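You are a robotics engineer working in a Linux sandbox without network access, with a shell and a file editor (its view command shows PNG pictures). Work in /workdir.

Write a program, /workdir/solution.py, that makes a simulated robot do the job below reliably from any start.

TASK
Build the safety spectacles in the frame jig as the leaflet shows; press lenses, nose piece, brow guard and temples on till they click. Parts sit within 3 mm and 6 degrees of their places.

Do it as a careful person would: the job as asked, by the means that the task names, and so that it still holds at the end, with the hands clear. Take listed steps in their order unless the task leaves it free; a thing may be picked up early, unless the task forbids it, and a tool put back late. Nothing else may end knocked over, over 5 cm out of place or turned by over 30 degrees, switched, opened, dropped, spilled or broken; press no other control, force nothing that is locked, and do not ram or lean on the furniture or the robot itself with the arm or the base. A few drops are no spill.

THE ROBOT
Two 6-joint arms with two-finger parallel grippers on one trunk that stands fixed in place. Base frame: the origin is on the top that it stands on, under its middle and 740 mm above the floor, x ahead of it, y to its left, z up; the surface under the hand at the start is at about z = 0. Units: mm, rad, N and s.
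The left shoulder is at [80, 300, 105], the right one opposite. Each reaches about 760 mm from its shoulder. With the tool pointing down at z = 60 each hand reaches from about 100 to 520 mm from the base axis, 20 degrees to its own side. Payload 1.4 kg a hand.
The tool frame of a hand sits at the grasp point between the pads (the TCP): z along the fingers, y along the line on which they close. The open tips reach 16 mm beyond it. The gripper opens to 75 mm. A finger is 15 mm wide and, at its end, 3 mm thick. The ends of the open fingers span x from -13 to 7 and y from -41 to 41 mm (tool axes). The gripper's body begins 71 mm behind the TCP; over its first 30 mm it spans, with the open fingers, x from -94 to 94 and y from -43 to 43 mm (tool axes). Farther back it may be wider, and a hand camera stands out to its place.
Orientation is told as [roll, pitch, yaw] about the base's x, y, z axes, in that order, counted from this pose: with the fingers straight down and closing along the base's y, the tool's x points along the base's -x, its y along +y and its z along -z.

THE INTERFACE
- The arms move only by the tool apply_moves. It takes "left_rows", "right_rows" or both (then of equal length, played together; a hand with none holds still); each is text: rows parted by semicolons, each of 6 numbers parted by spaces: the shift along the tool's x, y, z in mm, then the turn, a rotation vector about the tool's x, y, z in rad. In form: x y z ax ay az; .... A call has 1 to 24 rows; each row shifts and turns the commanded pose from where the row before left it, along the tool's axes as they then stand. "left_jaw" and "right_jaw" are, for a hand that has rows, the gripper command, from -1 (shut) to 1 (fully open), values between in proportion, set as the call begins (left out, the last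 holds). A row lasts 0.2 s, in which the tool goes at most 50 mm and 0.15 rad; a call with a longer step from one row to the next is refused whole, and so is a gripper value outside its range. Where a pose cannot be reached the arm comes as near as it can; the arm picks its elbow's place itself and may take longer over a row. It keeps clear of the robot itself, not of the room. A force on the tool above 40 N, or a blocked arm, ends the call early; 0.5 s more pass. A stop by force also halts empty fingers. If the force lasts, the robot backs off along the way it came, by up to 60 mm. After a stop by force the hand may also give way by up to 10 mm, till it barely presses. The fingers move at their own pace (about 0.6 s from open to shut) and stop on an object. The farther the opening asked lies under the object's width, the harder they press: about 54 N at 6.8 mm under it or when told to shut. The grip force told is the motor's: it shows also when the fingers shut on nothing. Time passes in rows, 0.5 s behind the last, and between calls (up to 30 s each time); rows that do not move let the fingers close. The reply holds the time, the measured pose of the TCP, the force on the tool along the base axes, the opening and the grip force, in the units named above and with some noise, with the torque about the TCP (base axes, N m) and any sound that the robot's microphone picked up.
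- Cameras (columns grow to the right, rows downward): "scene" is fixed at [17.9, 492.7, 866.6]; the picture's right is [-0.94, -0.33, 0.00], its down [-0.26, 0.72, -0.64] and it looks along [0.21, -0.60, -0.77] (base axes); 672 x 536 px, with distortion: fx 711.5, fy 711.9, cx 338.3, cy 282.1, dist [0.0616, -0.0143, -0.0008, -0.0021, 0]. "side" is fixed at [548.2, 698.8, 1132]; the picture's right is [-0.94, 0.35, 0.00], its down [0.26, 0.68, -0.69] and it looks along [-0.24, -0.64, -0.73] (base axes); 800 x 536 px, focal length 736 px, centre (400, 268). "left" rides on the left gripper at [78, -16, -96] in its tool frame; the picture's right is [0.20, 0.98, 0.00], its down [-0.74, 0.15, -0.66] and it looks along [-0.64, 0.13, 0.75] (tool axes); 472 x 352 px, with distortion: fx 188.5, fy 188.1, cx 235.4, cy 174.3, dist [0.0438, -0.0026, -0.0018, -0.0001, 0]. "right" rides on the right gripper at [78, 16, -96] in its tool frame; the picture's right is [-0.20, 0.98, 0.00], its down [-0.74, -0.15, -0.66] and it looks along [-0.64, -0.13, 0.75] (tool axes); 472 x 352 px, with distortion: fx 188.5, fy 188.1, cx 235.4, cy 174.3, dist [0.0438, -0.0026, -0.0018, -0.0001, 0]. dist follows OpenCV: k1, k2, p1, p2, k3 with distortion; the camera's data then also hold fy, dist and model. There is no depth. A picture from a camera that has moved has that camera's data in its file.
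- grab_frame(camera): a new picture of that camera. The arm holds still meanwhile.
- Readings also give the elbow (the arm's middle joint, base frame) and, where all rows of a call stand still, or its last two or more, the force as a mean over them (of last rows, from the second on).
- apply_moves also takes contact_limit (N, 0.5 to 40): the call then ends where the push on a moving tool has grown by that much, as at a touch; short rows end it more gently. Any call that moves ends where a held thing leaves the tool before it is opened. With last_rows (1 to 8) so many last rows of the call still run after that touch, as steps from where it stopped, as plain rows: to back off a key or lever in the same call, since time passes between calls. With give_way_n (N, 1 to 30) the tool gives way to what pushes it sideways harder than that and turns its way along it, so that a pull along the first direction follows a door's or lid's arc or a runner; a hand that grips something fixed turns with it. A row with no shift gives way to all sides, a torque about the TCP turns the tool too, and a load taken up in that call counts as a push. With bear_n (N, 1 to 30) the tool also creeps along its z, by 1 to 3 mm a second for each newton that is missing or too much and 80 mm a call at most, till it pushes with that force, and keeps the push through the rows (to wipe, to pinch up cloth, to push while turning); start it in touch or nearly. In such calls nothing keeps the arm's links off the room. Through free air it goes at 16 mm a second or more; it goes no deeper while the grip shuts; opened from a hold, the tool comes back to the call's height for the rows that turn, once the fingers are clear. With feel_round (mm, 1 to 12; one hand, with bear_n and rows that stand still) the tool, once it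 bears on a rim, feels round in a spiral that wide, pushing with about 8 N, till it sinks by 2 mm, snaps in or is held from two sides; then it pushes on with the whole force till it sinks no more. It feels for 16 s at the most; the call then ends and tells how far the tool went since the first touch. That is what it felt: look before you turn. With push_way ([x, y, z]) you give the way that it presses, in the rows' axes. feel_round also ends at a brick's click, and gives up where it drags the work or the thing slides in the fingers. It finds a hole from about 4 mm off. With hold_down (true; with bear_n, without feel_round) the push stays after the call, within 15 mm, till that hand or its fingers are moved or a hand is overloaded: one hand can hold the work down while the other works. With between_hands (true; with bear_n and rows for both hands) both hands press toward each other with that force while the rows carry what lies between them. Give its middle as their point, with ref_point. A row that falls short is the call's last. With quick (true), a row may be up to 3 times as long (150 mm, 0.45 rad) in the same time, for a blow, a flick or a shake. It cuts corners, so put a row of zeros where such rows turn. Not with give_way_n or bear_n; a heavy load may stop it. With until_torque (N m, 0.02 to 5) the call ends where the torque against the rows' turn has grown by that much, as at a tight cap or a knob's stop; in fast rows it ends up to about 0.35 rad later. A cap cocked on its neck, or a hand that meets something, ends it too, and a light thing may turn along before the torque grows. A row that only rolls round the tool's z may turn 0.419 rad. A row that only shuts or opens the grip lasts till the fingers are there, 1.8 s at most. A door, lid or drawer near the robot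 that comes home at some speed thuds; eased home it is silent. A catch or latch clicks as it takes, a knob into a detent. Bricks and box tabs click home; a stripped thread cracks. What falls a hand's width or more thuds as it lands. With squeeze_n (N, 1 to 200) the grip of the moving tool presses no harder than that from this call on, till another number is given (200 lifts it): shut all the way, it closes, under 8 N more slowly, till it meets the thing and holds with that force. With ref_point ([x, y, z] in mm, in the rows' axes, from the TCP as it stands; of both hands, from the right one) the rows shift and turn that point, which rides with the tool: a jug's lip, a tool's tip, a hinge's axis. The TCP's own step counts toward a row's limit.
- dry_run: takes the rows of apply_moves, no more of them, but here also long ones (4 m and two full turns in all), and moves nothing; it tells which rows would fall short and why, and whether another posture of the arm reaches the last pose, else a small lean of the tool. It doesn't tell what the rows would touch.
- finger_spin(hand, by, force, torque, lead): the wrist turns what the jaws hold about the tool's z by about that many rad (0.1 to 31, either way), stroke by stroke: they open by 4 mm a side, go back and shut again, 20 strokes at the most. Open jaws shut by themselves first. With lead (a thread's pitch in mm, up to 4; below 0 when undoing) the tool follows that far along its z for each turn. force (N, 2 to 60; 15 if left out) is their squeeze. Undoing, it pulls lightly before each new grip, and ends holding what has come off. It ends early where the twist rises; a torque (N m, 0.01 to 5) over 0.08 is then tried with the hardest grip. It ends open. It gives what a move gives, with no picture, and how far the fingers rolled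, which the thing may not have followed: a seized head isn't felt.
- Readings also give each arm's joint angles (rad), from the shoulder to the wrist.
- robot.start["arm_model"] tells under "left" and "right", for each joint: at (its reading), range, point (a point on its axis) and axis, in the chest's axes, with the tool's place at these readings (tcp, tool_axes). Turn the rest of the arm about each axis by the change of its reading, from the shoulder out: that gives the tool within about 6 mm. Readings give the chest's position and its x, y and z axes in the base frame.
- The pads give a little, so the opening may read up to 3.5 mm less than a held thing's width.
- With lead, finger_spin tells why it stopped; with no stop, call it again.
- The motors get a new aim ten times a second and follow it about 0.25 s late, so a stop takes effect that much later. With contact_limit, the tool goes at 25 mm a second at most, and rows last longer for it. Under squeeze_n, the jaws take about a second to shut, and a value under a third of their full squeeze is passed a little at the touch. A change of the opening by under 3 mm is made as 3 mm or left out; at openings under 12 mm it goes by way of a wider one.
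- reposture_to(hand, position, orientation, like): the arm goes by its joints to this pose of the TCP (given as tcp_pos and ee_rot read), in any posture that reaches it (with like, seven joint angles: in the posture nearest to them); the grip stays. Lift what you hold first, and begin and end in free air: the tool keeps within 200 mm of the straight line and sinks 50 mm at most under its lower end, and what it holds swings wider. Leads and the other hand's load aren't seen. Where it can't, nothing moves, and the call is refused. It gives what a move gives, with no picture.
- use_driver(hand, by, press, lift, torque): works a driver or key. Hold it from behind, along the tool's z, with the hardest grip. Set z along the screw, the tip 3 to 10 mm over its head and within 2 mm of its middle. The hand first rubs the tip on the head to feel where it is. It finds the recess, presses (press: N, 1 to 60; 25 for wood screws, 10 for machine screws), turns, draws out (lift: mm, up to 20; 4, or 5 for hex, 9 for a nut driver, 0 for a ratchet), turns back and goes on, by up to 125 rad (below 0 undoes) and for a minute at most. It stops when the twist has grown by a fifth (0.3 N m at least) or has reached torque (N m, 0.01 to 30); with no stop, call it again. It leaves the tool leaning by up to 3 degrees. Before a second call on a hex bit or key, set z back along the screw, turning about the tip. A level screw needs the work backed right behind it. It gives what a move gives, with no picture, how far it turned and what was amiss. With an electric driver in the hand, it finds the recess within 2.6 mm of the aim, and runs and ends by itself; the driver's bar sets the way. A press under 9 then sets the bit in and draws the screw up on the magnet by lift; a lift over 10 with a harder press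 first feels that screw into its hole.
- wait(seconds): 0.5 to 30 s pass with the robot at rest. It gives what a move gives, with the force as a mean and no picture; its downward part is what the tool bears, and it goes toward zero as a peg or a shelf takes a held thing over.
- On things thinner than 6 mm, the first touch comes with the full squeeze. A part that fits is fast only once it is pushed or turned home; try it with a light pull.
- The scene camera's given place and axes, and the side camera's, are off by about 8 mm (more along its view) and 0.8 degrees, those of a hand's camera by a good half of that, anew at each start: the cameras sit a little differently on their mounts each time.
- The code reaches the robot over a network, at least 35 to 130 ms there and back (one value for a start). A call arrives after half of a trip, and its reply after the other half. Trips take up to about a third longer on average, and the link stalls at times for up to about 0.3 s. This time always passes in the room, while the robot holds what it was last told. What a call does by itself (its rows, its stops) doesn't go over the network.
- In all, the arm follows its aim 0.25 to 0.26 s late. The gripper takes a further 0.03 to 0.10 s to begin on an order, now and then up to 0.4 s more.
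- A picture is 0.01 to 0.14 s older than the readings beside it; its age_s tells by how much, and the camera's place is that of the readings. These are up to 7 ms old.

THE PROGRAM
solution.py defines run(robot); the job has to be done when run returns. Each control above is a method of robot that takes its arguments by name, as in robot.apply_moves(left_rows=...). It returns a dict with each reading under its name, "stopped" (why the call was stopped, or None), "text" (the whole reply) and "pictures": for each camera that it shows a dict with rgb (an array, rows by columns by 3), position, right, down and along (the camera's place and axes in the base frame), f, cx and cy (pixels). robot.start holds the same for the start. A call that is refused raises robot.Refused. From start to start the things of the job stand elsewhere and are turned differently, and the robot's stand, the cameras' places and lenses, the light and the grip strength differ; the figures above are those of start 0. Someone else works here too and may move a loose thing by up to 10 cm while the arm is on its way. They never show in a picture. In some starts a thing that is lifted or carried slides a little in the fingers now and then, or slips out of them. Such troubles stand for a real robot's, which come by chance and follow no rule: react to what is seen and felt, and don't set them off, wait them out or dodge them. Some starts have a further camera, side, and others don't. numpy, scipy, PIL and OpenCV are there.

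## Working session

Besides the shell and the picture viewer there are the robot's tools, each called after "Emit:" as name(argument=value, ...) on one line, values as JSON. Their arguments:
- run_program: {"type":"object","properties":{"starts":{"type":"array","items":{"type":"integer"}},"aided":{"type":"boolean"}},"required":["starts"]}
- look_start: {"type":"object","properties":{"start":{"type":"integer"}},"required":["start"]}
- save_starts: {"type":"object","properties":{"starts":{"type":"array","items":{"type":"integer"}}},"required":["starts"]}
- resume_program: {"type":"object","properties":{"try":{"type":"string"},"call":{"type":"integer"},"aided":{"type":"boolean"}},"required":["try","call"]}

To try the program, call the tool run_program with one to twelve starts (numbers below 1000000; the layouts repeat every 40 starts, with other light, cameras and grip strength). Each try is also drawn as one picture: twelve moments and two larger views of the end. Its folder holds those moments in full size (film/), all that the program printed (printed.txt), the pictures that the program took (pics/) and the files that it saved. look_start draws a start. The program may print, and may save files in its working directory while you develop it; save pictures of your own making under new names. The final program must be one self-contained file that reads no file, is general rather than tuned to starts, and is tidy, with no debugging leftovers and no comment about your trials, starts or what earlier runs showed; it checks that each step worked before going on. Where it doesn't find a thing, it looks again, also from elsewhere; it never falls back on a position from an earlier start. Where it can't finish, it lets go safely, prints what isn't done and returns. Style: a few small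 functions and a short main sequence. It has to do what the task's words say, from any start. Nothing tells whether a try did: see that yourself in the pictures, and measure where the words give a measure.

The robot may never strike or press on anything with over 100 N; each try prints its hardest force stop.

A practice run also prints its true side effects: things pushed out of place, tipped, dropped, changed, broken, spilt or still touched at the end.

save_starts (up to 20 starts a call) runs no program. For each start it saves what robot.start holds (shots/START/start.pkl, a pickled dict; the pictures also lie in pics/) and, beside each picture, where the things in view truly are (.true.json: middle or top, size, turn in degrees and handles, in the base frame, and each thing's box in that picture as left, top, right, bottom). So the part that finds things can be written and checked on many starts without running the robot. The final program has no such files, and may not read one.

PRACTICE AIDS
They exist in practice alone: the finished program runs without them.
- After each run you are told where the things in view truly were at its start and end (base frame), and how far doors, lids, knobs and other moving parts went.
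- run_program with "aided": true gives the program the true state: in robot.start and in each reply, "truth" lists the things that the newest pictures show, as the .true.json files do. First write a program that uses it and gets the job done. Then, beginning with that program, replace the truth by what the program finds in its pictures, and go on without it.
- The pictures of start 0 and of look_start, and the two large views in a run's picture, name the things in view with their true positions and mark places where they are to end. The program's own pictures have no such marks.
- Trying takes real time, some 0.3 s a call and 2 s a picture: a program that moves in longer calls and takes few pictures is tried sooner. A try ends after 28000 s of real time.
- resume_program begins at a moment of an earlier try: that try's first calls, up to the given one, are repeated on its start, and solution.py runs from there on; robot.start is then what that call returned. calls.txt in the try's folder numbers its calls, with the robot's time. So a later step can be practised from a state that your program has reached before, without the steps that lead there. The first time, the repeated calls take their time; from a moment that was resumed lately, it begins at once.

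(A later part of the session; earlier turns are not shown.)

```bash
cd /workdir; wc -l src/*.py dev/*.py; ls runs | tail -8
```

```text
    77 src/a_geo.py
   148 src/b_shapes.py
   258 src/c_vision.py
   285 src/d_arm.py
   237 src/e_bench.py
   358 src/f_look.py
   447 src/g_job.py
    23 dev/L.py
    21 dev/an10.py
    21 dev/an8.py
    21 dev/an9.py
    70 dev/arm.py
    41 dev/ba.py
    35 dev/ba2.py
    39 dev/base.py
     7 dev/build.py
    24 dev/c0.py
    17 dev/cal.py
    36 dev/cal2.py
    26 dev/cal3.py
    28 dev/cal4.py
    16 dev/cal5.py
     8 dev/calls.py
    14 dev/cmp.py
    24 dev/col.py
    31 dev/det.py
     7 dev/dry.py
    19 dev/ed.py
    18 dev/ex1.py
    43 dev/ex10.py
    19 dev/ex11.py
    36 dev/ex12.py
    16 dev/ex13.py
    20 dev/ex2.py
    29 dev/ex3.py
    24 dev/ex4.py
    28 dev/ex5.py
    25 dev/ex6.py
    32 dev/ex7.py
    17 dev/ex8.py
    28 dev/ex9.py
    71 dev/fake.py
     9 dev/fg0.py
    55 dev/fg1.py
    42 dev/fg2.py
    24 dev/fr.py
    23 dev/geo.py
    42 dev/harness.py
    38 dev/kd.py
    21 dev/kd2.py
    36 dev/kin.py
     6 dev/lp.py
    12 dev/mont.py
    13 dev/ms.py
    10 dev/nz.py
    19 dev/plan.py
    12 dev/plan2.py
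     8 dev/plan3.py
    10 dev/plot.py
    15 dev/q.py
    11 dev/q2.py
    12 dev/resume.py
    16 dev/rp.py
    22 dev/sag.py
    25 dev/sag2.py
    35 dev/sh1.py
     7 dev/sh2.py
    34 dev/sh3.py
    17 dev/show.py
    14 dev/sl.py
    19 dev/sn.py
    16 dev/stiff.py
    13 dev/tr.py
    11 dev/tt.py
   102 dev/vis.py
  3493 total
020_start0
020_start1
021_start0
021_start1
022_start0
022_start1
023_start2
023_start3
```

```bash
cd /workdir; cat src/a_geo.py src/b_shapes.py
```

```text
"""Builds the safety spectacles in the frame jig. Lengths are in mm, poses are 4 x 4 matrices."""
from collections import namedtuple
from contextlib import suppress
from functools import partial
from itertools import product

import cv2
import numpy as np
from numpy.linalg import inv, norm
from scipy.optimize import least_squares
from scipy.spatial import cKDTree
from scipy.spatial.transform import Rotation


class Trouble(Exception):
    """A step did not work."""


class NoWay(Trouble):
    """A move could not be planned."""


# ---------------------------------------------------------------- poses

def pose(axes=np.eye(3), at=(0, 0, 0)):
    result = np.eye(4)
    result[:3, :3], result[:3, 3] = axes, at
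    return result


def shift(x=0, y=0, z=0):
    return pose(at=(x, y, z))


def turn(x=0, y=0, z=0):
    """A turn by degrees about x, then y, then z."""
    return pose(Rotation.from_euler("xyz", (x, y, z), degrees=True).as_matrix())


def carry(frame, points):
    """Points given in a frame, or in each of several frames, in the base frame."""
    origin = frame[:, None, :3, 3] if frame.ndim > 2 else frame[:3, 3]
    return np.asarray(points) @ np.swapaxes(frame[..., :3, :3], -1, -2) + origin


def twist(frame, step):
    """The pose shifted by step[:3] and turned about its own origin by the rotation vector step[3:6]."""
    return pose(cv2.Rodrigues(np.array(step[3:6], float))[0] @ frame[:3, :3], frame[:3, 3] + step[:3])


def gap(goal, start):
    """The twist that takes start to goal."""
    spin = Rotation.from_matrix(goal[..., :3, :3] @ np.swapaxes(start[..., :3, :3], -1, -2))
    return np.concatenate([goal[..., :3, 3] - start[..., :3, 3], spin.as_rotvec()], -1)


def apart(one, other):
    """Distance and angle in degrees between two poses."""
    step = gap(one, other)
    return norm(step[:3]), np.degrees(norm(step[3:]))


def flat(place):
    """The pose on the table under a place."""
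    return shift(*place[:2, 3]) @ turn(z=np.degrees(np.arctan2(place[1, 0], place[0, 0])))


def doubt(mm, degrees):
    """The twist by which a pose may be off."""
    return np.r_[np.broadcast_to(mm, 3), np.radians(np.broadcast_to(degrees, 3))]


def ramp(value, low, high):
    return np.clip((value - low) / (high - low), 0, 1)


DOWN, UP = turn(y=180), np.array([0, 0, 1])


# ---------------------------------------------------------------- paints

def tints(colours):
    """Red and blue against green, and the green itself."""
    logs = np.log(colours + 8)
    return logs[..., 0] - logs[..., 1], logs[..., 2] - logs[..., 1], colours[..., 1]


# tone falls from 1 to 0 across a thing's edge; patch tells where a colour is plainly the thing's
Paint = namedtuple("Paint", "tone patch")
NAVY = Paint(lambda red, blue, green: 0.4 * ramp(blue - red, -0.05, 0.3) + 0.6 * ramp(green, 190, 60),
             lambda red, blue, green: (blue > 0.14) & (green < 90))
BLACK = Paint(lambda red, blue, green: ramp(green, 170, 50) * (1 - 0.6 * ramp(blue, 0.15, 0.4)),
              lambda red, blue, green: (abs(blue) < 0.14) & (abs(red) < 0.12) & (green < 88))
GREY = Paint(lambda red, blue, green: ramp(green, 125, 60), BLACK.patch)
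WHITE = Paint(lambda red, blue, green: ramp(green, 50, 130), None)
YELLOW = Paint(lambda red, blue, green: ramp(-blue, 0.15, 0.7) * ramp(red, 0.5, 0.35),
               lambda red, blue, green: (blue < -0.35) & (red < 0.3) & (red > 0))
ORANGE = Paint(lambda red, blue, green: ramp(red, 0.1, 0.5), lambda red, blue, green: red > 0.33)
SKY = Paint(lambda red, blue, green: ramp(blue, 0.01, 0.2), lambda red, blue, green: (blue > 0.11) & (green > 72))
NAVY_AND_ORANGE = Paint(lambda *tint: np.maximum(NAVY.tone(*tint), ORANGE.tone(*tint)),
                        lambda *tint: NAVY.patch(*tint) | ORANGE.patch(*tint))

# ---------------------------------------------------------------- shapes
# Parts are drawn as they sit in the frame: x along the brow, y toward the brow, z up.

def oblong(x0, x1, y0, y1):
    return np.array([[x0, y0], [x1, y0], [x1, y1], [x0, y1]], float)


def strip(start, end, width):
    start, end = np.array(start), np.array(end)
    side = (end - start)[::-1] * [1, -1] / norm(end - start) * width / 2
    return np.array([start - side, start + side, end + side, end - side])


def rounded(corners, radii, steps=4):
    corners, outline = np.array(corners, float), []
    for k, radius in enumerate(np.broadcast_to(radii, len(corners))):
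        back, on = (leg / norm(leg) for leg in corners[[k - 1, (k + 1) % len(corners)]] - corners[k])
        half = np.arccos(back @ on) / 2
        middle = (back + on) / norm(back + on) / np.sin(half)
        for t in np.linspace(0, 1, steps + 1 if radius else 1):
            ray = (back * (1 - t) + on * t) / np.tan(half) - middle
            outline.append(corners[k] + radius * (middle + ray / norm(ray)))
    return np.array(outline)


def prism(outline, low, high, holes=(), axes=(0, 1, 2)):
    """A solid as pairs of matching loops: its outline first, then its holes."""
    return [[np.c_[loop, np.full(len(loop), level)][:, axes] for level in (low, high)] for loop in (outline, *holes)]


def mirrored(solids, axis=0):
    return [[[loop * (1 - 2 * np.eye(3)[axis]) for loop in pair] for pair in solid] for solid in solids]


class Shape:
    """Solids, points along their edges, their paint, and the shapes that show in a picture from above and below."""

    def __init__(self, solids, paint=None, spacing=1.5, marks=(), faces=None):
        self.solids, self.paint, self.faces = solids, paint, faces or [[self, *marks]] * 2
        pairs = [pair for solid in solids for pair in solid]
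        starts = np.vstack([np.vstack([a, b, a]) for a, b in pairs])
        edges = np.vstack([np.vstack([np.roll(a, -1, 0), np.roll(b, -1, 0), b]) for a, b in pairs]) - starts
        lengths = norm(edges, axis=1)
        counts = np.maximum(1, np.round(lengths / spacing)).astype(int)
        along = np.concatenate([(np.arange(n) + 0.5) / n for n in counts])
        self.points = np.repeat(starts, counts, 0) + np.repeat(edges, counts, 0) * along[:, None]
        self.directions = np.repeat(edges / lengths[:, None], counts, 0)
        self.low, self.high = starts.min(0), starts.max(0)
        self.middle, self.size = (self.low + self.high) / 2, norm(self.high - self.low)

    def shown(self, place, view):
        return self.faces[int((inv(place) @ view.camera)[2, 3] < 0)]


FRAME_TOP = 26.85


def frame_solids():
    half = rounded([(0, -0.8), (9.1, -0.8), (15.9, -25), (59.7, -25), (62.4, 6.2), (73.7, 6.2), (73.7, 25), (0, 25)],
                   [0, 0, 13, 13, 0, 0, 0, 0])[1:-1]
    outline = np.vstack([half, half[::-1] * [-1, 1]])
    corners = np.array([(11.5, 13.2), (20.4, -18.9), (54.2, -18.9), (56.9, 13.2)])
    opening = rounded(corners, 6.9)
    seat = rounded((corners - corners.mean(0)) * 1.13 + corners.mean(0), 8.9)
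    side = [prism(oblong(64.5, 73.7, 6.2, 25), 26.8, 30), prism(oblong(66, 72, 9, 21), 35.2, 37.5),
            prism(rounded(oblong(28.3, 31.7, 19.3, 22.7), 1.6, 1), 26.8, 32)]
    return [prism(outline, 22, 24.2, [opening, opening * [-1, 1]]),
            prism(outline, 24.2, FRAME_TOP, [seat, seat * [-1, 1]])] + side + mirrored(side)


def lens_shape(side):
    outline = rounded([(-26, 18), (-16.2, -17.8), (21, -17.8), (24, 18)], 8.8) * [side, 1]
    label = Shape([prism(oblong(7.1, 17.1, 3.1, 13.1) * [side, 1], 6.1, 6.11)], WHITE, 0.8)
    top, bottom = (Shape([prism(outline, level, level + 0.01)], BLACK) for level in (5.8, 0.2))
    return Shape([prism(outline, 0, 6)], BLACK, faces=[[top, label], [bottom]])


def nose_solids():
    leg = [prism(strip((4.54, -4.3), (9.95, -20.3), 3), 0, 12)]
    return [prism(rounded(oblong(-6, 6, -6.2, 6), 0.8, 2), 0, 12)] + leg + mirrored(leg)


def guard_solids():
    lengths = (np.linspace(start, start + 26, 4) for start in (-52, -26, 0, 26))
    return [prism(np.vstack([np.c_[x, 12.3 + 6.7 * (x / 52) ** 2], [(x[-1], 0), (x[0], 0)]]), -4, 4, axes=(0, 2, 1))
            for x in lengths]


def shield_shape(side):
    plate = rounded([(6.9, 0), (6.9, 42), (-8.9, 42), (-34.2, 13.8), (-34.2, 0)], [0, 3, 3, 3, 0], 2)
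    collar = prism(oblong(-3.3, 4.2, -5.85, 5.85) * [side, 1], 0, 5.6)
    return Shape([prism(plate, 4.2 * side, 5.8 * side, axes=(2, 0, 1)), collar], SKY, 1, marks=[Shape([collar], SKY, 0.4)])


def temple_solids():
    sideways = (2, 0, 1)
    return [prism(oblong(-3.1, 3.1, -5.7, 5.7), 0, 14),
            prism(np.array([(-5.6, 14), (5.6, 14), (3.1, 76), (-3.1, 76)]), -2.1, 2.1, axes=sideways),
            prism(oblong(-3.6, 3.6, 76, 94), -2.8, 2.8, axes=sideways),
            prism(strip((-1.4, 93), (-16.9, 118), 7.7), -2.8, 2.8, axes=sideways)]


def finger_solids(opening):
    """Both fingers in the tool frame: at each z their far and near x, inner y, and near and far outer y."""
    levels = [(16, -4.2, 6.8, 0, 2.45, 1.3), (0, -17.9, 7, 0, 5.2, 4.2),
              (-12, -28.4, 7.3, 0.7, 7.2, 6), (-58, -72, 7.8, 3.6, 26, 19.5)]
    loops = [np.array([(far, inner, z), (near, inner, z), (near, outer, z), (far, rear, z)]) + (0, opening / 2, 0)
             for z, far, near, inner, outer, rear in levels]
    finger = [[[a, b]] for a, b in zip(loops, loops[1:])]
    return finger + mirrored(finger, 1)


def palm_solids(opening):
    return [prism(oblong(-92, 9, -26 - opening / 2, 26 + opening / 2), -74, -58),
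            prism(oblong(-42, 42, -43, 43), -105, -70)]


FRAME = Shape(frame_solids(), NAVY)
RIGHT_LENS, LEFT_LENS = lens_shape(1), lens_shape(-1)
NOSE = Shape(nose_solids(), YELLOW, 1)
GUARD = Shape(guard_solids(), ORANGE)
RIGHT_SHIELD, LEFT_SHIELD = shield_shape(1), shield_shape(-1)
TEMPLE = Shape(temple_solids(), NAVY_AND_ORANGE, 1)
```

```bash
cd /workdir; cat src/c_vision.py
```

```text
# ---------------------------------------------------------------- vision

FINE = 4  # masks are drawn this many times finer than the picture
BLUR = 0.4  # pixels by which an outline may seem to swell


def camera_pose(picture):
    axes = Rotation.from_matrix(np.c_[picture["right"], picture["down"], picture["along"]])
    return pose(axes.as_matrix(), picture["position"])


def peek(mask, spots):
    columns, rows = np.round(spots).astype(int).T
    return mask[np.clip(rows, 0, mask.shape[0] - 1), np.clip(columns, 0, mask.shape[1] - 1)] > 0


def across(steps):
    return steps[:, ::-1] * [1, -1] / np.maximum(norm(steps, axis=1), 1e-9)[:, None]


class View:
    """A picture and the pose of its camera."""

    def __init__(self, picture, camera):
        self.camera = camera
        self.rgb = picture["rgb"].astype(np.float32)
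        bright = self.rgb[self.rgb.min(-1) >= np.percentile(self.rgb.min(-1), 75)]
        self.rgb *= 195 / np.median(bright, 0)
        self.size = np.array(self.rgb.shape[1::-1])
        self.focal = np.array([picture["f"], picture.get("fy", picture["f"])])
        self.centre = np.array([picture["cx"], picture["cy"]])
        self.lens = np.array(picture.get("dist", np.zeros(5)), float)

    def pixels(self, local):
        k1, k2, p1, p2, k3 = self.lens
        x, y = (local[:, :2] / np.maximum(local[:, 2:], 1)).T
        r = np.minimum(x * x + y * y, 6)
        gain = 1 + r * (k1 + r * (k2 + r * k3))
        return self.centre + self.focal * np.c_[x * gain + 2 * p1 * x * y + p2 * (r + 2 * x * x),
                                                y * gain + 2 * p2 * x * y + p1 * (r + 2 * y * y)]

    def project(self, points):
        return self.pixels(carry(inv(self.camera), points))

    def rays(self, pixels):
        camera = np.array([[self.focal[0], 0, self.centre[0]], [0, self.focal[1], self.centre[1]], [0, 0, 1]])
        flat = cv2.undistortPoints(np.array(pixels, float).reshape(-1, 1, 2), camera, self.lens)[:, 0]
        return np.c_[flat, np.ones(len(flat))] @ self.camera[:3, :3].T

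    def ground(self, pixels, level):
        """The points at a level that pixels show."""
        rays = self.rays(pixels)
        return self.camera[:3, 3] + rays * (level - self.camera[2, 3]) / np.minimum(rays[:, 2:], -1e-3)

    def spots(self, local):
        """Where points in the camera's frame lie in a mask, which has no distortion."""
        return np.clip((local[:, :2] / np.maximum(local[:, 2:], 1) * self.focal + self.centre) * FINE, -3e4, 3e4)

    def mask(self, things):
        """The silhouette of things, each given as solids and a pose."""
        mask = np.zeros(self.size[::-1] * FINE, np.uint8)
        for solids, place in things:
            local = inv(self.camera) @ place
            for solid in solids:
                if carry(local, np.vstack(solid[0]))[:, 2].min() < 5:
                    continue
                pairs = [[np.round(8 * self.spots(carry(local, loop))).astype(np.int32) for loop in pair]
                         for pair in solid]
                for loops in zip(*pairs):
                    cv2.fillPoly(mask, loops, 1, shift=3)
                for a, b in pairs:
                    for wall in np.stack([a, np.roll(a, -1, 0), np.roll(b, -1, 0), b], 1):
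                        cv2.fillConvexPoly(mask, wall, 1, shift=3)
        return mask

    def outline(self, shape, place, hidden):
        """The shape's points that lie on its visible outline, their pixels and their outward normals."""
        local = inv(self.camera) @ place
        points, ahead = carry(local, shape.points), carry(local, shape.points + 0.1 * shape.directions)
        mask, spots, pixels = self.mask([(shape.solids, place)]), self.spots(points), self.pixels(points)
        steps = self.spots(ahead) - spots
        outward = np.where(peek(mask, spots + 1.7 * across(steps)), -1, 1)[:, None]
        normals = across(steps) * outward
        keep = (points[:, 2] > 10) & (pixels > 4).all(1) & (pixels < self.size - 5).all(1)
        keep &= norm(steps, axis=1) * points[:, 2] > 0.03 * FINE * self.focal[0]
        for reach in (-FINE, -1.7, 1.7, 2 * FINE):
            keep &= peek(mask, spots + reach * normals) == (reach < 0)
        for reach in (-2, 0, 2.5):
            keep &= ~peek(hidden, spots + reach * FINE * normals)
        return shape.points[keep], pixels[keep], (across(self.pixels(ahead) - pixels) * outward)[keep]

    def straightened(self):
        """The picture as masks are laid out."""
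        flat = (np.mgrid[:self.size[0], :self.size[1]].T.reshape(-1, 2) - self.centre) / self.focal
        return self.colours(self.pixels(np.c_[flat, np.ones(len(flat))]).reshape(*self.size[::-1], 2))

    def colours(self, pixels):
        pixels = pixels.astype(np.float32)
        return cv2.remap(self.rgb, pixels[..., 0], pixels[..., 1], cv2.INTER_LINEAR, borderMode=cv2.BORDER_REPLICATE)

    def edges(self, tone, pixels, normals, reach):
        """Along each normal, the pixel where the thing's colour ends, and how clear that edge is."""
        if not len(pixels):
            return pixels, np.zeros(0)
        offsets = np.arange(-2 * reach - 5, 2 * reach + 6) / 2
        lines = pixels[:, None] + offsets[:, None] * normals[:, None]
        colours = sum(self.colours(lines + side * across(normals)[:, None]) for side in (-0.7, 0, 0.7)) / 3
        likeness, slope = tone(*tints(colours)), norm(colours[:, 2:] - colours[:, :-2], axis=2)
        slope = (slope[:, :-2] + 2 * slope[:, 1:-1] + slope[:, 2:]) / 4
        before, here, after, offsets = slope[:, 2:-4], slope[:, 3:-3], slope[:, 4:-2], offsets[5:-5]
        clear = np.clip(likeness[:, 2:-8] - likeness[:, 8:-2], 0, 1) * np.minimum(here / 15, 1)
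        clear *= (here >= before) & (here >= after)
        best = np.arange(len(pixels)), np.argmax(clear * np.sqrt(here) * np.exp(-0.7 * (offsets / reach) ** 2), 1)
        bend = np.minimum(before[best] - 2 * here[best] + after[best], -1e-6)
        offset = offsets[best[1]] + np.clip((before[best] - after[best]) / bend, -1, 1) / 4
        return pixels + offset[:, None] * normals, clear[best]


# hidden masks what covers the shape in the view; where gives the shape's pose for the values of a fit
Sight = namedtuple("Sight", "shape view hidden where")


def sights_of(shape, view, hidden, where):
    return [Sight(each, view, hidden, where) for each in shape.shown(where(np.zeros(12)), view)]


class Fit:
    """The values, zero within their doubts, that lay the outlines of shapes on the edges in views.

    felt gives a further miss for the values. place is the first shape's pose; for each sight, counts holds how many
    points of the outline were found, and qualities their share.
    """

    def __init__(self, sights, doubts, reaches=(6, 4, 2, 2), start=(), felt=lambda values: 0):
        self.sights, self.felt = sights, felt
        self.doubts = np.r_[doubts, [BLUR] * len(sights)]
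        self.values = np.r_[start, np.zeros(len(self.doubts) - len(start))]
        for reach in reaches:
            self.matches = []
            for shape, view, hidden, where in sights:
                points, pixels, normals = view.outline(shape, where(self.values), hidden)
                self.matches.append((points, normals, *view.edges(shape.paint.tone, pixels, normals, reach)))
            for scale in (reach / 2, reach / 3, reach / 4):
                self.improve(scale)
        found = [(np.abs(misses) < 0.8) & (match[-1] > 0.08) for misses, match in zip(self.misses(), self.matches)]
        self.counts = np.array([each.sum() for each in found])
        self.qualities = self.counts / [max(len(each), 12) for each in found]
        self.share = self.counts.sum() / max(sum(map(len, found)), 12)
        self.place, self.quality, self.score = sights[0].where(self.values), self.qualities[0], self.counts @ self.qualities

    def misses(self, step=0):
        values = self.values + step
        return [((sight.view.project(carry(sight.where(values), points)) - edges) * normals).sum(1) + swell
                for sight, (points, normals, edges, _), swell in zip(self.sights, self.matches, values[-len(self.sights):])]

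    def improve(self, scale):
        steps = np.vstack([0 * self.doubts, np.diag(self.doubts) / 1000])
        misses, *moved = (np.concatenate([*self.misses(step), [self.felt(self.values + step)]]) for step in steps)
        slopes, clear = (moved - misses) * 1000, np.concatenate([match[-1] for match in self.matches])
        weights = np.minimum(3 * clear, 1) * (clear > 0.08) / (1 + (misses[:-1] / scale) ** 2) ** 2 / max(scale, 1) ** 2
        weighted = slopes * np.r_[weights, 1]
        pull = weighted @ misses + self.values / self.doubts
        self.values = self.values - self.doubts * np.linalg.solve(weighted @ slopes.T + np.eye(len(pull)), pull)


def around(mm):
    return np.vstack([np.zeros(3), mm * np.eye(3), -mm * np.eye(3)])


def best_fit(sights, doubts, starts, **options):
    """The best of the fits that begin at several values."""
    rough = max((Fit(sights, doubts, (10, 6, 3), start, **options) for start in starts), key=lambda fit: fit.score)
    return Fit(sights, doubts, (3, 2, 2), rough.values, **options)


def fit_near(shape, view, hidden, guess, doubts, mm):
    """The best fit of a shape from starts so many mm around a guess."""
    return best_fit(sights_of(shape, view, hidden, partial(twist, guess)), doubts, around(mm))


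# A patch of paint: pixels on its rim, their span, the ray through its middle, and each pixel's distance from the paint.
Patch = namedtuple("Patch", "view hidden rim span ray distance")


def patches(view, hidden, shape, allowed):
    """The patches over allowed ground that have a shape's paint and about its size."""
    covered = cv2.dilate(hidden[::FINE, ::FINE], np.ones((3, 3)))
    painted = shape.paint.patch(*tints(cv2.GaussianBlur(view.straightened(), (0, 0), 0.7))) & (covered == 0)
    painted = cv2.morphologyEx(painted.astype(np.uint8), cv2.MORPH_OPEN, np.ones((2, 2)))
    painted = cv2.morphologyEx(painted, cv2.MORPH_CLOSE, np.ones((4, 4)))
    rims = [rim for rim in cv2.findContours(painted, cv2.RETR_EXTERNAL, cv2.CHAIN_APPROX_NONE)[0] if len(rim) > 16]
    distance = cv2.distanceTransform(cv2.drawContours(1 - covered, rims, -1, 0, -1), cv2.DIST_L2, 3)
    for rim in (rim[:, 0] for rim in rims):
        ray = view.camera[:3, :3] @ np.r_[((rim.min(0) + rim.max(0)) / 2 - view.centre) / view.focal, 1]
        depth, span = (view.camera[2, 3] - 15) / max(-ray[2], 0.01), norm(np.ptp(rim, axis=0))
        free = rim[~peek(cv2.dilate(covered, np.ones((3, 3))), rim)]
        if (ray[2] < -0.2 and len(free) > 10 and 0.3 < span * depth / view.focal[0] / shape.size < 2.6
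                and allowed(view.camera[:3, 3] + ray * depth)):
            yield Patch(view, hidden, free[::len(free) // 50 + 1], span, ray / norm(ray), distance)


def cloud_spots(view, points, places):
    clouds = carry(inv(view.camera) @ places, points)
    return view.spots(clouds.reshape(-1, 3)).reshape(len(places), -1, 2) / FINE


def centred(points, places, patches):
    """The places, shifted so that the points lie amid the patches. With a single patch they keep their level."""
    places, eye, ray = places.copy(), patches[0].view.camera[:3, 3], patches[0].ray
    middles = carry(places, points).mean(1)
    places[:, :3, 3] += eye + ray * (middles[:, 2:] - eye[2]) / ray[2] - middles
    sideways = [np.eye(3) - np.outer(patch.ray, patch.ray) for patch in patches]
    for _ in range(3):
        pull = 0
        for (view, _, _, _, ray, _), side in zip(patches, sideways):
            spots, local = cloud_spots(view, points, places), carry(inv(view.camera) @ places, points).mean(1)
            off = view.spots(ray[None] @ view.camera[:3, :3] * 100) / FINE - (spots.min(1) + spots.max(1)) / 2
            pull += off * local[:, 2:] / view.focal @ view.camera[:3, :2].T @ side
        places[:, :3, 3] += pull @ inv(sum(sideways) + np.diag([0, 0, 0.02]))
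    return places


def misfits(points, places, patches):
    """How badly the points match the patches at each place, as a share of their span."""
    costs = 0
    for view, _, rim, span, _, distance in patches:
        spots = cloud_spots(view, points, places)
        columns, rows = np.clip(spots, 0, view.size - 1).round().astype(int).T
        costs += (distance[rows, columns].mean(0) + [cKDTree(each).query(rim)[0].mean() for each in spots]) / span
    return costs / len(patches)


def lay(shape, rest, patches, dice=None):
    """The misfits and places, best first, of a shape turned in a rest to match patches. With dice it may lean."""
    points = shape.shown(rest, patches[0].view)[0].points
    points = points[::len(points) // 200 + 1]
    places = centred(points, np.array([turn(z=yaw) @ rest for yaw in range(0, 360, 12)]), patches)
    costs = misfits(points, places, patches)
    for spread in (1, 0.8, 0.6, 0.4, 0.25, 0.15) if dice else ():
        best = places[np.argsort(costs)[:8]] @ shift(*shape.middle)
        steps = dice.normal(0, spread * doubt(shape.size / 12, [22, 22, 10]), (30, 6)) * np.linspace(0, 1, 30)[:, None]
        places = np.array([twist(place, step) for place in best for step in steps]) @ shift(*-shape.middle)
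        sunk = np.maximum(-2 - carry(places, points)[..., 2].min(1), 0)
        costs = misfits(points, places, patches) + sunk / shape.size / 2
    return [(costs[k], places[k]) for k in np.argsort(costs)]


def spot(view, hidden, shape, rests, allowed):
    """Fits of a shape, lying in one of its rests, to the patches of its paint."""
    fits = []
    for patch in patches(view, hidden, shape, allowed):
        matches = sorted((match for rest in rests for match in lay(shape, rest, [patch])), key=lambda match: match[0])
        for misfit, place in (match for match in matches[:4] if match[0] < 0.25):
            fit = Fit(sights_of(shape, view, hidden, partial(twist, place)), doubt([9, 9, 4], [2, 2, 12]), (5, 3, 2, 2))
            fit.misfit, fit.patch = misfit, patch
            fits.append(fit)
    return sorted(fits, key=lambda fit: fit.misfit - fit.quality / 4)
```

```bash
cd /workdir; cat src/d_arm.py
```

```text
# ---------------------------------------------------------------- arms

JOINTS = [0, 1, 3, 4, 5, 6]
SHOULDER, WRIST = np.eye(6)[1], np.array([0, 0, 0, 1, 1, 1])
GAIN = np.array([80, 80, 80, 10, 10, 10]) * 1e3  # N mm for each rad that a joint is off its aim
DRAG = np.array([5, 6, 14, 13, 12, 12]) * 1e-3  # rad by which friction keeps an unloaded joint behind its aim
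WRIST_BALLS = np.array([(80, 0, -104, 30), (77, 0, -131, 38), (0, 0, -112, 46), (0, 0, -145, 38),
                        (0, 42, -85, 22), (0, -42, -85, 22)], float)
LINK_RADIUS = 38
TIPS = shift(1.4, 0, 16)
FLEX = 0.6  # mm by which the arm gives, unseen by its joints, in a light touch


def lowest_tip(tool):
    """Where the shut fingertips meet a level face."""
    return TIPS @ shift(x=-5.5 * np.clip(tool[2, 0] / 0.1, -1, 1))


def hand_balls(opening):
    """Centres and radii of balls that cover the wrist, the fingers and the palm."""
    loops = [a + (b - a) * t for solid in finger_solids(opening) for a, b in solid for t in (0, 1 / 3, 2 / 3, 0.99)]
    fingers = [np.linspace(loop[k], loop[k + 1], int(np.ptp(loop[:, 0]) ** 0.5) + 1) for loop in loops for k in (0, 2)]
    palm = product(np.linspace(-92, 40, 12), np.linspace(-1, 1, 7), [-71])
    points = np.vstack(fingers + [(x, y * (26 + opening / 2 if x < 10 else 43), z) for x, y, z in palm])
    return np.vstack([WRIST_BALLS[:, :3], points]), np.r_[WRIST_BALLS[:, 3], 0.06 * (16 - points[:, 2])]


class Arm:
    """One arm. Its joint angles are the true ones as far as they are known: the readings plus bias."""

    def __init__(self, robot, side):
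        self.robot, self.side, self.reply = robot, side, robot.start
        model, chest = robot.start["arm_model"][side], np.array(robot.start["chest position"])
        self.zero, self.limits, self.pivots, axes = (np.array(model[key], float)[JOINTS]
                                                     for key in ("at", "range", "point", "axis"))
        self.pivots, self.axes = self.pivots + chest, axes / norm(axes, axis=1)[:, None]
        self.home = pose(Rotation.from_matrix(np.array(model["tool_axes"]).T).as_matrix(), model["tcp"] + chest)
        self.bias, self.base = np.zeros(6), np.eye(4)
        self.lags = {way: np.zeros(6) for way in (-1, 0, 1)}  # how far joints rest off their aim, by the way they came
        self.eye = inv(self.reading()) @ camera_pose(robot.start["pictures"][side])  # the camera's pose on the tool
        self.aim = self.reading()
        self.seen = []  # joint readings, and the frame's pose before the camera at them
        self.load = self.grip = self.held = None  # the part in the fingers, the grip meant, and its pose in the tool
        self.clicks = 0  # how often the present part was heard to snap in, less how often it popped out

    def move_base(self, move):
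        """Takes on an error of the base's pose."""
        self.pivots, self.axes = carry(move, self.pivots), self.axes @ move[:3, :3].T
        self.home, self.aim, self.base = move @ self.home, move @ self.aim, move @ self.base

    def chain(self, angles):
        """Tool poses, joint pivots and joint axes for rows of joint angles."""
        angles = np.atleast_2d(angles)
        links, pivots, axes = np.tile(np.eye(4), (len(angles), 1, 1)), [], []
        for change, pivot, axis in zip((angles - self.zero).T, self.pivots, self.axes):
            pivots.append(links[:, :3, :3] @ pivot + links[:, :3, 3])
            axes.append(links[:, :3, :3] @ axis)
            step = np.tile(np.eye(4), (len(angles), 1, 1))
            step[:, :3, :3] = Rotation.from_rotvec(change[:, None] * axis).as_matrix()
            step[:, :3, 3] = pivot - step[:, :3, :3] @ pivot
            links = links @ step
        return links @ self.home, np.stack(pivots, 1), np.stack(axes, 1)

    def tool(self, angles=None):
        return self.chain(self.angles() if angles is None else angles)[0][0]

    def rates(self, angles, point):
        """How a point that rides with the tool shifts and turns with each joint."""
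        _, pivots, axes = self.chain(angles)
        return np.c_[np.cross(axes[0], point - pivots[0]), axes[0]].T

    def solve(self, tools, seed=None):
        """Joint angles for tool poses, and how far they stay from their limits (negative: out of reach)."""
        tools = np.reshape(tools, (-1, 4, 4))
        angles = np.tile([0, 0.45, 1.4, 1.2, 1.57, 0] if seed is None else seed, (len(tools), 1))
        if seed is None:
            bearing = np.arctan2(*(tools[:, :2, 3] - 150 * tools[:, :2, 2] - self.pivots[0, :2]).T[::-1])
            angles[:, 0] = bearing * self.axes[0, 2]
            angles[:, 5] = (bearing - np.arctan2(-tools[:, 0, 1], tools[:, 1, 1])) * self.axes[0, 2]
        for _ in range(30):
            now, pivots, axes = self.chain(angles)
            miss = gap(tools, now) * [1, 1, 1, 200, 200, 200]
            if np.abs(miss).max() < 1e-3:
                break
            rates = np.concatenate([np.cross(axes, now[:, None, :3, 3] - pivots), 200 * axes], 2)
            step = np.linalg.solve(rates @ rates.transpose(0, 2, 1) + np.eye(6), rates @ miss[..., None])[..., 0]
            angles += step / np.maximum(1, np.abs(step).max(1) / 0.4)[:, None]
        angles[:, 5] = (angles[:, 5] + np.pi) % (2 * np.pi) - np.pi
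        room = np.minimum(angles - self.bias - self.limits[:, 0], self.limits[:, 1] - angles + self.bias).min(1)
        room = np.minimum(room, np.minimum(2.7 - angles[:, 2], 1.3 - np.abs(angles[:, 4] - np.pi / 2)))
        return angles, np.where(norm(miss, axis=1) < 0.5, room, -1)

    def reach(self, tool):
        (angles,), (spare,) = self.solve(tool)
        if spare < 0:
            raise NoWay(f"out of the {self.side} arm's reach")
        return angles

    def reading(self):
        axes = Rotation.from_euler("xyz", self.reply[self.side + "_ee_rot"]).as_matrix()
        return self.base @ pose(axes, self.reply[self.side + "_tcp_pos"]) @ DOWN

    def angles(self):
        return self.solve(self.reading(), np.array(self.reply[self.side + "_joint angles"])[JOINTS])[0][0] + self.bias

    def opening(self):
        return self.reply[self.side + "_gripper_width"]

    def body(self, angles, opening, loaded=True):
        """Centres and radii of balls that cover the links, the hand and its load."""
        tools, pivots, _ = self.chain(angles)
        points, radii = hand_balls(opening)
        load = carry(self.held, self.load.shape.points[::12]) if self.load and loaded else np.zeros((0, 3))
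        links = np.stack([pivots[:, k] + (pivots[:, k + 1] - pivots[:, k]) * t for k, count in enumerate((1, 6, 6, 2))
                          for t in np.arange(count) / count], 1)
        return (np.hstack([links, carry(tools, np.vstack([points, load]))]),
                np.r_[np.full(15, LINK_RADIUS), radii, np.zeros(len(load))])

    def drag(self, angles):
        """How far friction keeps each joint behind its aim. The shoulder's grows as the arm reaches out."""
        return DRAG + SHOULDER * 3.5e-5 * norm((self.chain(angles)[1][0, 4] - self.pivots[0])[:2])

    def play(self, angles, opening=None, **options):
        """Sends the aim through rows of joint angles."""
        if opening is not None:
            options[self.side + "_jaw"] = float(np.clip(opening / 37.5 - 1, -1, 1))
        rows = []
        for aim in self.chain(np.array(angles) - self.bias + self.lags[0])[0]:
            step = gap(inv(self.aim) @ aim, np.eye(4))
            count = int(max(norm(step[:3]) / 48, norm(step[3:]) / 0.145)) + 1
            back = Rotation.from_rotvec(np.outer(np.arange(count), -step[3:] / count))
            rows += [" ".join(f"{value:.5f}" for value in np.r_[moved, step[3:]] / count)
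                     for moved in back.apply(step[:3])]
            self.aim = aim
        for first in range(0, len(rows), 24):
            problem = self.send(**{self.side + "_rows": "; ".join(rows[first:first + 24])}, **options)
            if problem:
                self.resync()
                raise Trouble(f"{self.side} arm: {problem}")

    def send(self, **arguments):
        """Makes one call and tells what went wrong in it, if anything."""
        try:
            self.reply = self.robot.apply_moves(**arguments)
        except self.robot.Refused as refusal:
            return str(refusal)
        heard, stopped = str(self.reply.get("heard")), self.reply["stopped"] or ""
        self.clicks += heard.count("snap") - heard.count("pop")
        if self.reply.get("heard"): print("   heard", self.robot.n, heard)  #D
        if self.load and ("left the tool" in stopped or self.opening() < 0.3 * self.grip.width):
            part, self.load = self.load, None
            part.place, part.lost_at = None, (self.tool() @ TIPS)[:3, 3] * [1, 1, 0]
            return f"the {part.name} has slipped out"
        return stopped or ("out of reach" if "out of reach" in self.reply["text"] else None)

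    def resync(self):
        """Sets the robot's aim to the present pose, so that it is known."""
        self.aim = self.reading()
        position, orientation, like = (self.reply[f"{self.side}_{key}"] for key in ("tcp_pos", "ee_rot", "joint angles"))
        with suppress(self.robot.Refused):
            self.reply = self.robot.reposture_to(hand=self.side, position=position, orientation=orientation, like=like)

    def between(self, start, goal, pace):
        """Joint angles on the way from start to goal, so many mm apart."""
        probe = self.chain(np.linspace(start, goal, 9))[0]
        steps = gap(probe[1:], probe[:-1])
        length = 8 * max(norm(steps[:, :3], axis=1).max(), 250 * norm(steps[:, 3:], axis=1).max())
        return list(np.linspace(start, goal, int(length / pace) + 2)[1:])

    def ways_out(self, angles):
        """These joint angles, and others at which the tool is drawn back or lifted."""
        tool = self.tool(angles)
        steps = product((30, 60, 100), (UP, -tool[:3, 2], 0.6 * (UP - tool[:3, 2]), 0.7 * (tool[:3, 0] - tool[:3, 2])))
        ends, spare = self.solve([shift(*length * way) @ tool for length, way in steps], angles)
        return np.vstack([angles, angles, ends[spare > 0.03]])

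    def glide(self, tool, pace=8):
        """Moves the tool on a straight line, aiming past the joints' friction."""
        start = self.angles()
        here = self.tool(start)
        step = gap(tool, here)
        count = int(max(norm(step[:3]), 200 * norm(step[3:])) / pace) + 1
        way, spare = self.solve([twist(here, step * t) for t in np.linspace(0, 1, count + 1)[1:]], start)
        if spare.min() < -0.25:
            raise NoWay(f"out of the {self.side} arm's reach")
        way = np.clip(way, *(self.limits.T + self.bias + [[0.03], [-0.03]]))
        way += self.drag(way[-1]) * np.clip((way[-1] - start) / 0.004, -1, 1)
        self.play([*way, way[-1]])

    def rise(self, height, pace=8):
        self.glide(shift(z=height) @ self.tool(), pace)

    def jaws(self, opening, squeeze=200):
        """Opens or shuts the fingers and waits till they rest."""
        self.play([self.angles()] * 4, opening, squeeze_n=squeeze)
        for _ in range(5):
            before = self.opening()
            if abs(before - opening) < 1:
                break
            self.play([self.angles()] * 2)
            if abs(self.opening() - before) < 0.3:
                break

    def landing(self, angles, rider, level):
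        """The joint angles after the shoulder alone has taken a pose that rides with the tool to a level."""
        for _ in range(3):
            point = (self.tool(angles) @ rider)[:3, 3]
            angles = angles + SHOULDER * (level - point[2]) / self.rates(angles, point)[2, 1]
        return angles

    def nudge(self, goal, joints=1, clear=UP):
        """Sets some joints finely. They stick, so each takes a run-up, from the clear side, and its lag is learnt."""
        drag = self.drag(goal)
        ways = joints * np.where(clear @ self.rates(goal, (self.tool(goal) @ TIPS)[:3, 3])[:3] > 50, -1, 1)
        back = goal - ways * (1.7 * drag + 0.007)
        ahead = goal + ways * drag + sum(self.lags[way] * (ways == way) for way in (-1, 1))
        self.play([back, back, ahead, ahead])
        miss = np.clip(goal - self.angles(), -0.006, 0.006)
        for way, lags in self.lags.items():
            self.lags[way] = np.clip(lags + 0.2 * miss * ((ways == way) | (way == 0)), -0.008, 0.008)

    def hover(self, tool, rider, height):
        """The joint angles from which the shoulder alone, sinking the rider by that height, takes the tool to a pose."""
        return self.landing(self.reach(tool), rider, (tool @ rider)[2, 3] + height)

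    def line_up(self, rider, goal, within, clear=UP):
        """Sets the wrist so that a landing takes the rider to within so many mm of the goal."""
        rest = self.angles()
        for attempt in range(6):
            landing = self.landing(self.angles(), rider, goal[2, 3])
            place = self.tool(landing) @ rider
            rates = self.rates(landing, place[:3, 3])
            rates = (rates - np.outer(rates[:, 1], rates[2] / rates[2, 1]))[[0, 1, 5], 3:]
            change = np.r_[0, 0, 0, np.linalg.solve(rates, gap(goal, place)[[0, 1, 5]])]
            joints = WRIST * (np.abs(change) > within * (1 + attempt / 4) / np.array([1, 1, 1, 240, 190, 35]))
            if not attempt: miss = gap(goal, place)[[0, 1, 5]] * [1, 1, 57.3]  #D
            if not joints.any():
                break
            self.nudge(np.where(WRIST, self.angles() + joints * np.clip(change, -0.04, 0.04), rest), joints, clear)
        print("     line", self.robot.n, attempt, miss, gap(goal, place)[[0, 1, 5]] * [1, 1, 57.3], (self.lags[0] * 1e3).round(), (self.lags[1] * 1e3).round())  #D

    def level(self, rider):
        return (self.tool() @ rider)[2, 3]

    def land(self, rider, level):
        """Takes the rider to a level by the shoulder alone, while friction holds the other joints."""
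        start = self.angles()
        goal = self.landing(start, rider, level)
        drag = SHOULDER * self.drag(goal) * np.sign(goal - start)
        self.play([angles + drag for angles in self.between(start, goal, 2) + [goal]])

    def settle(self, rider, level):
        """Lands the rider at a level, and again from above if it has come to rest far from it."""
        for attempt in range(3):
            if attempt:
                self.land(rider, level + 8)
            self.land(rider, level)
            print("     settle", self.robot.n, round(self.level(rider) - level, 2))  #D
            if abs(self.level(rider) - level) < 2:
                break

    def feel(self, rider, high, low):
        """Lands the rider at ever lower levels. Tells whether something has held it up."""
        start = self.angles()
        step = -0.008 * self.rates(start, (self.tool() @ rider)[:3, 3])[2, 1]
        self.land(rider, high)
        for level in np.arange(high - step, low - 2 * step, -step):
            before = self.level(rider)
            self.play([self.landing(start, rider, level) + SHOULDER * self.drag(start)] * 2)
            print("      feel", self.robot.n, round(before, 2), round(level, 1), round(self.level(rider), 2), self.reply[self.side + "_wrist_force"])  #D
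            if self.level(rider) > max(level + 1.4 * step, before - 0.4 * step):
                return True
            if self.level(rider) < low:
                break
        return False

    def push(self, start, rider, force):
        """Bears straight down with about that force on a rider that is held up at these joint angles."""
        strain = SHOULDER * self.drag(start) - force * self.rates(start, (self.tool(start) @ rider)[:3, 3])[2] / GAIN
        self.play([start + strain * share for share in (0.8, 0.9, 1, 1)])

    def look(self):
        return View(self.robot.grab_frame(camera=self.side)["pictures"][self.side], self.tool() @ self.eye)
```

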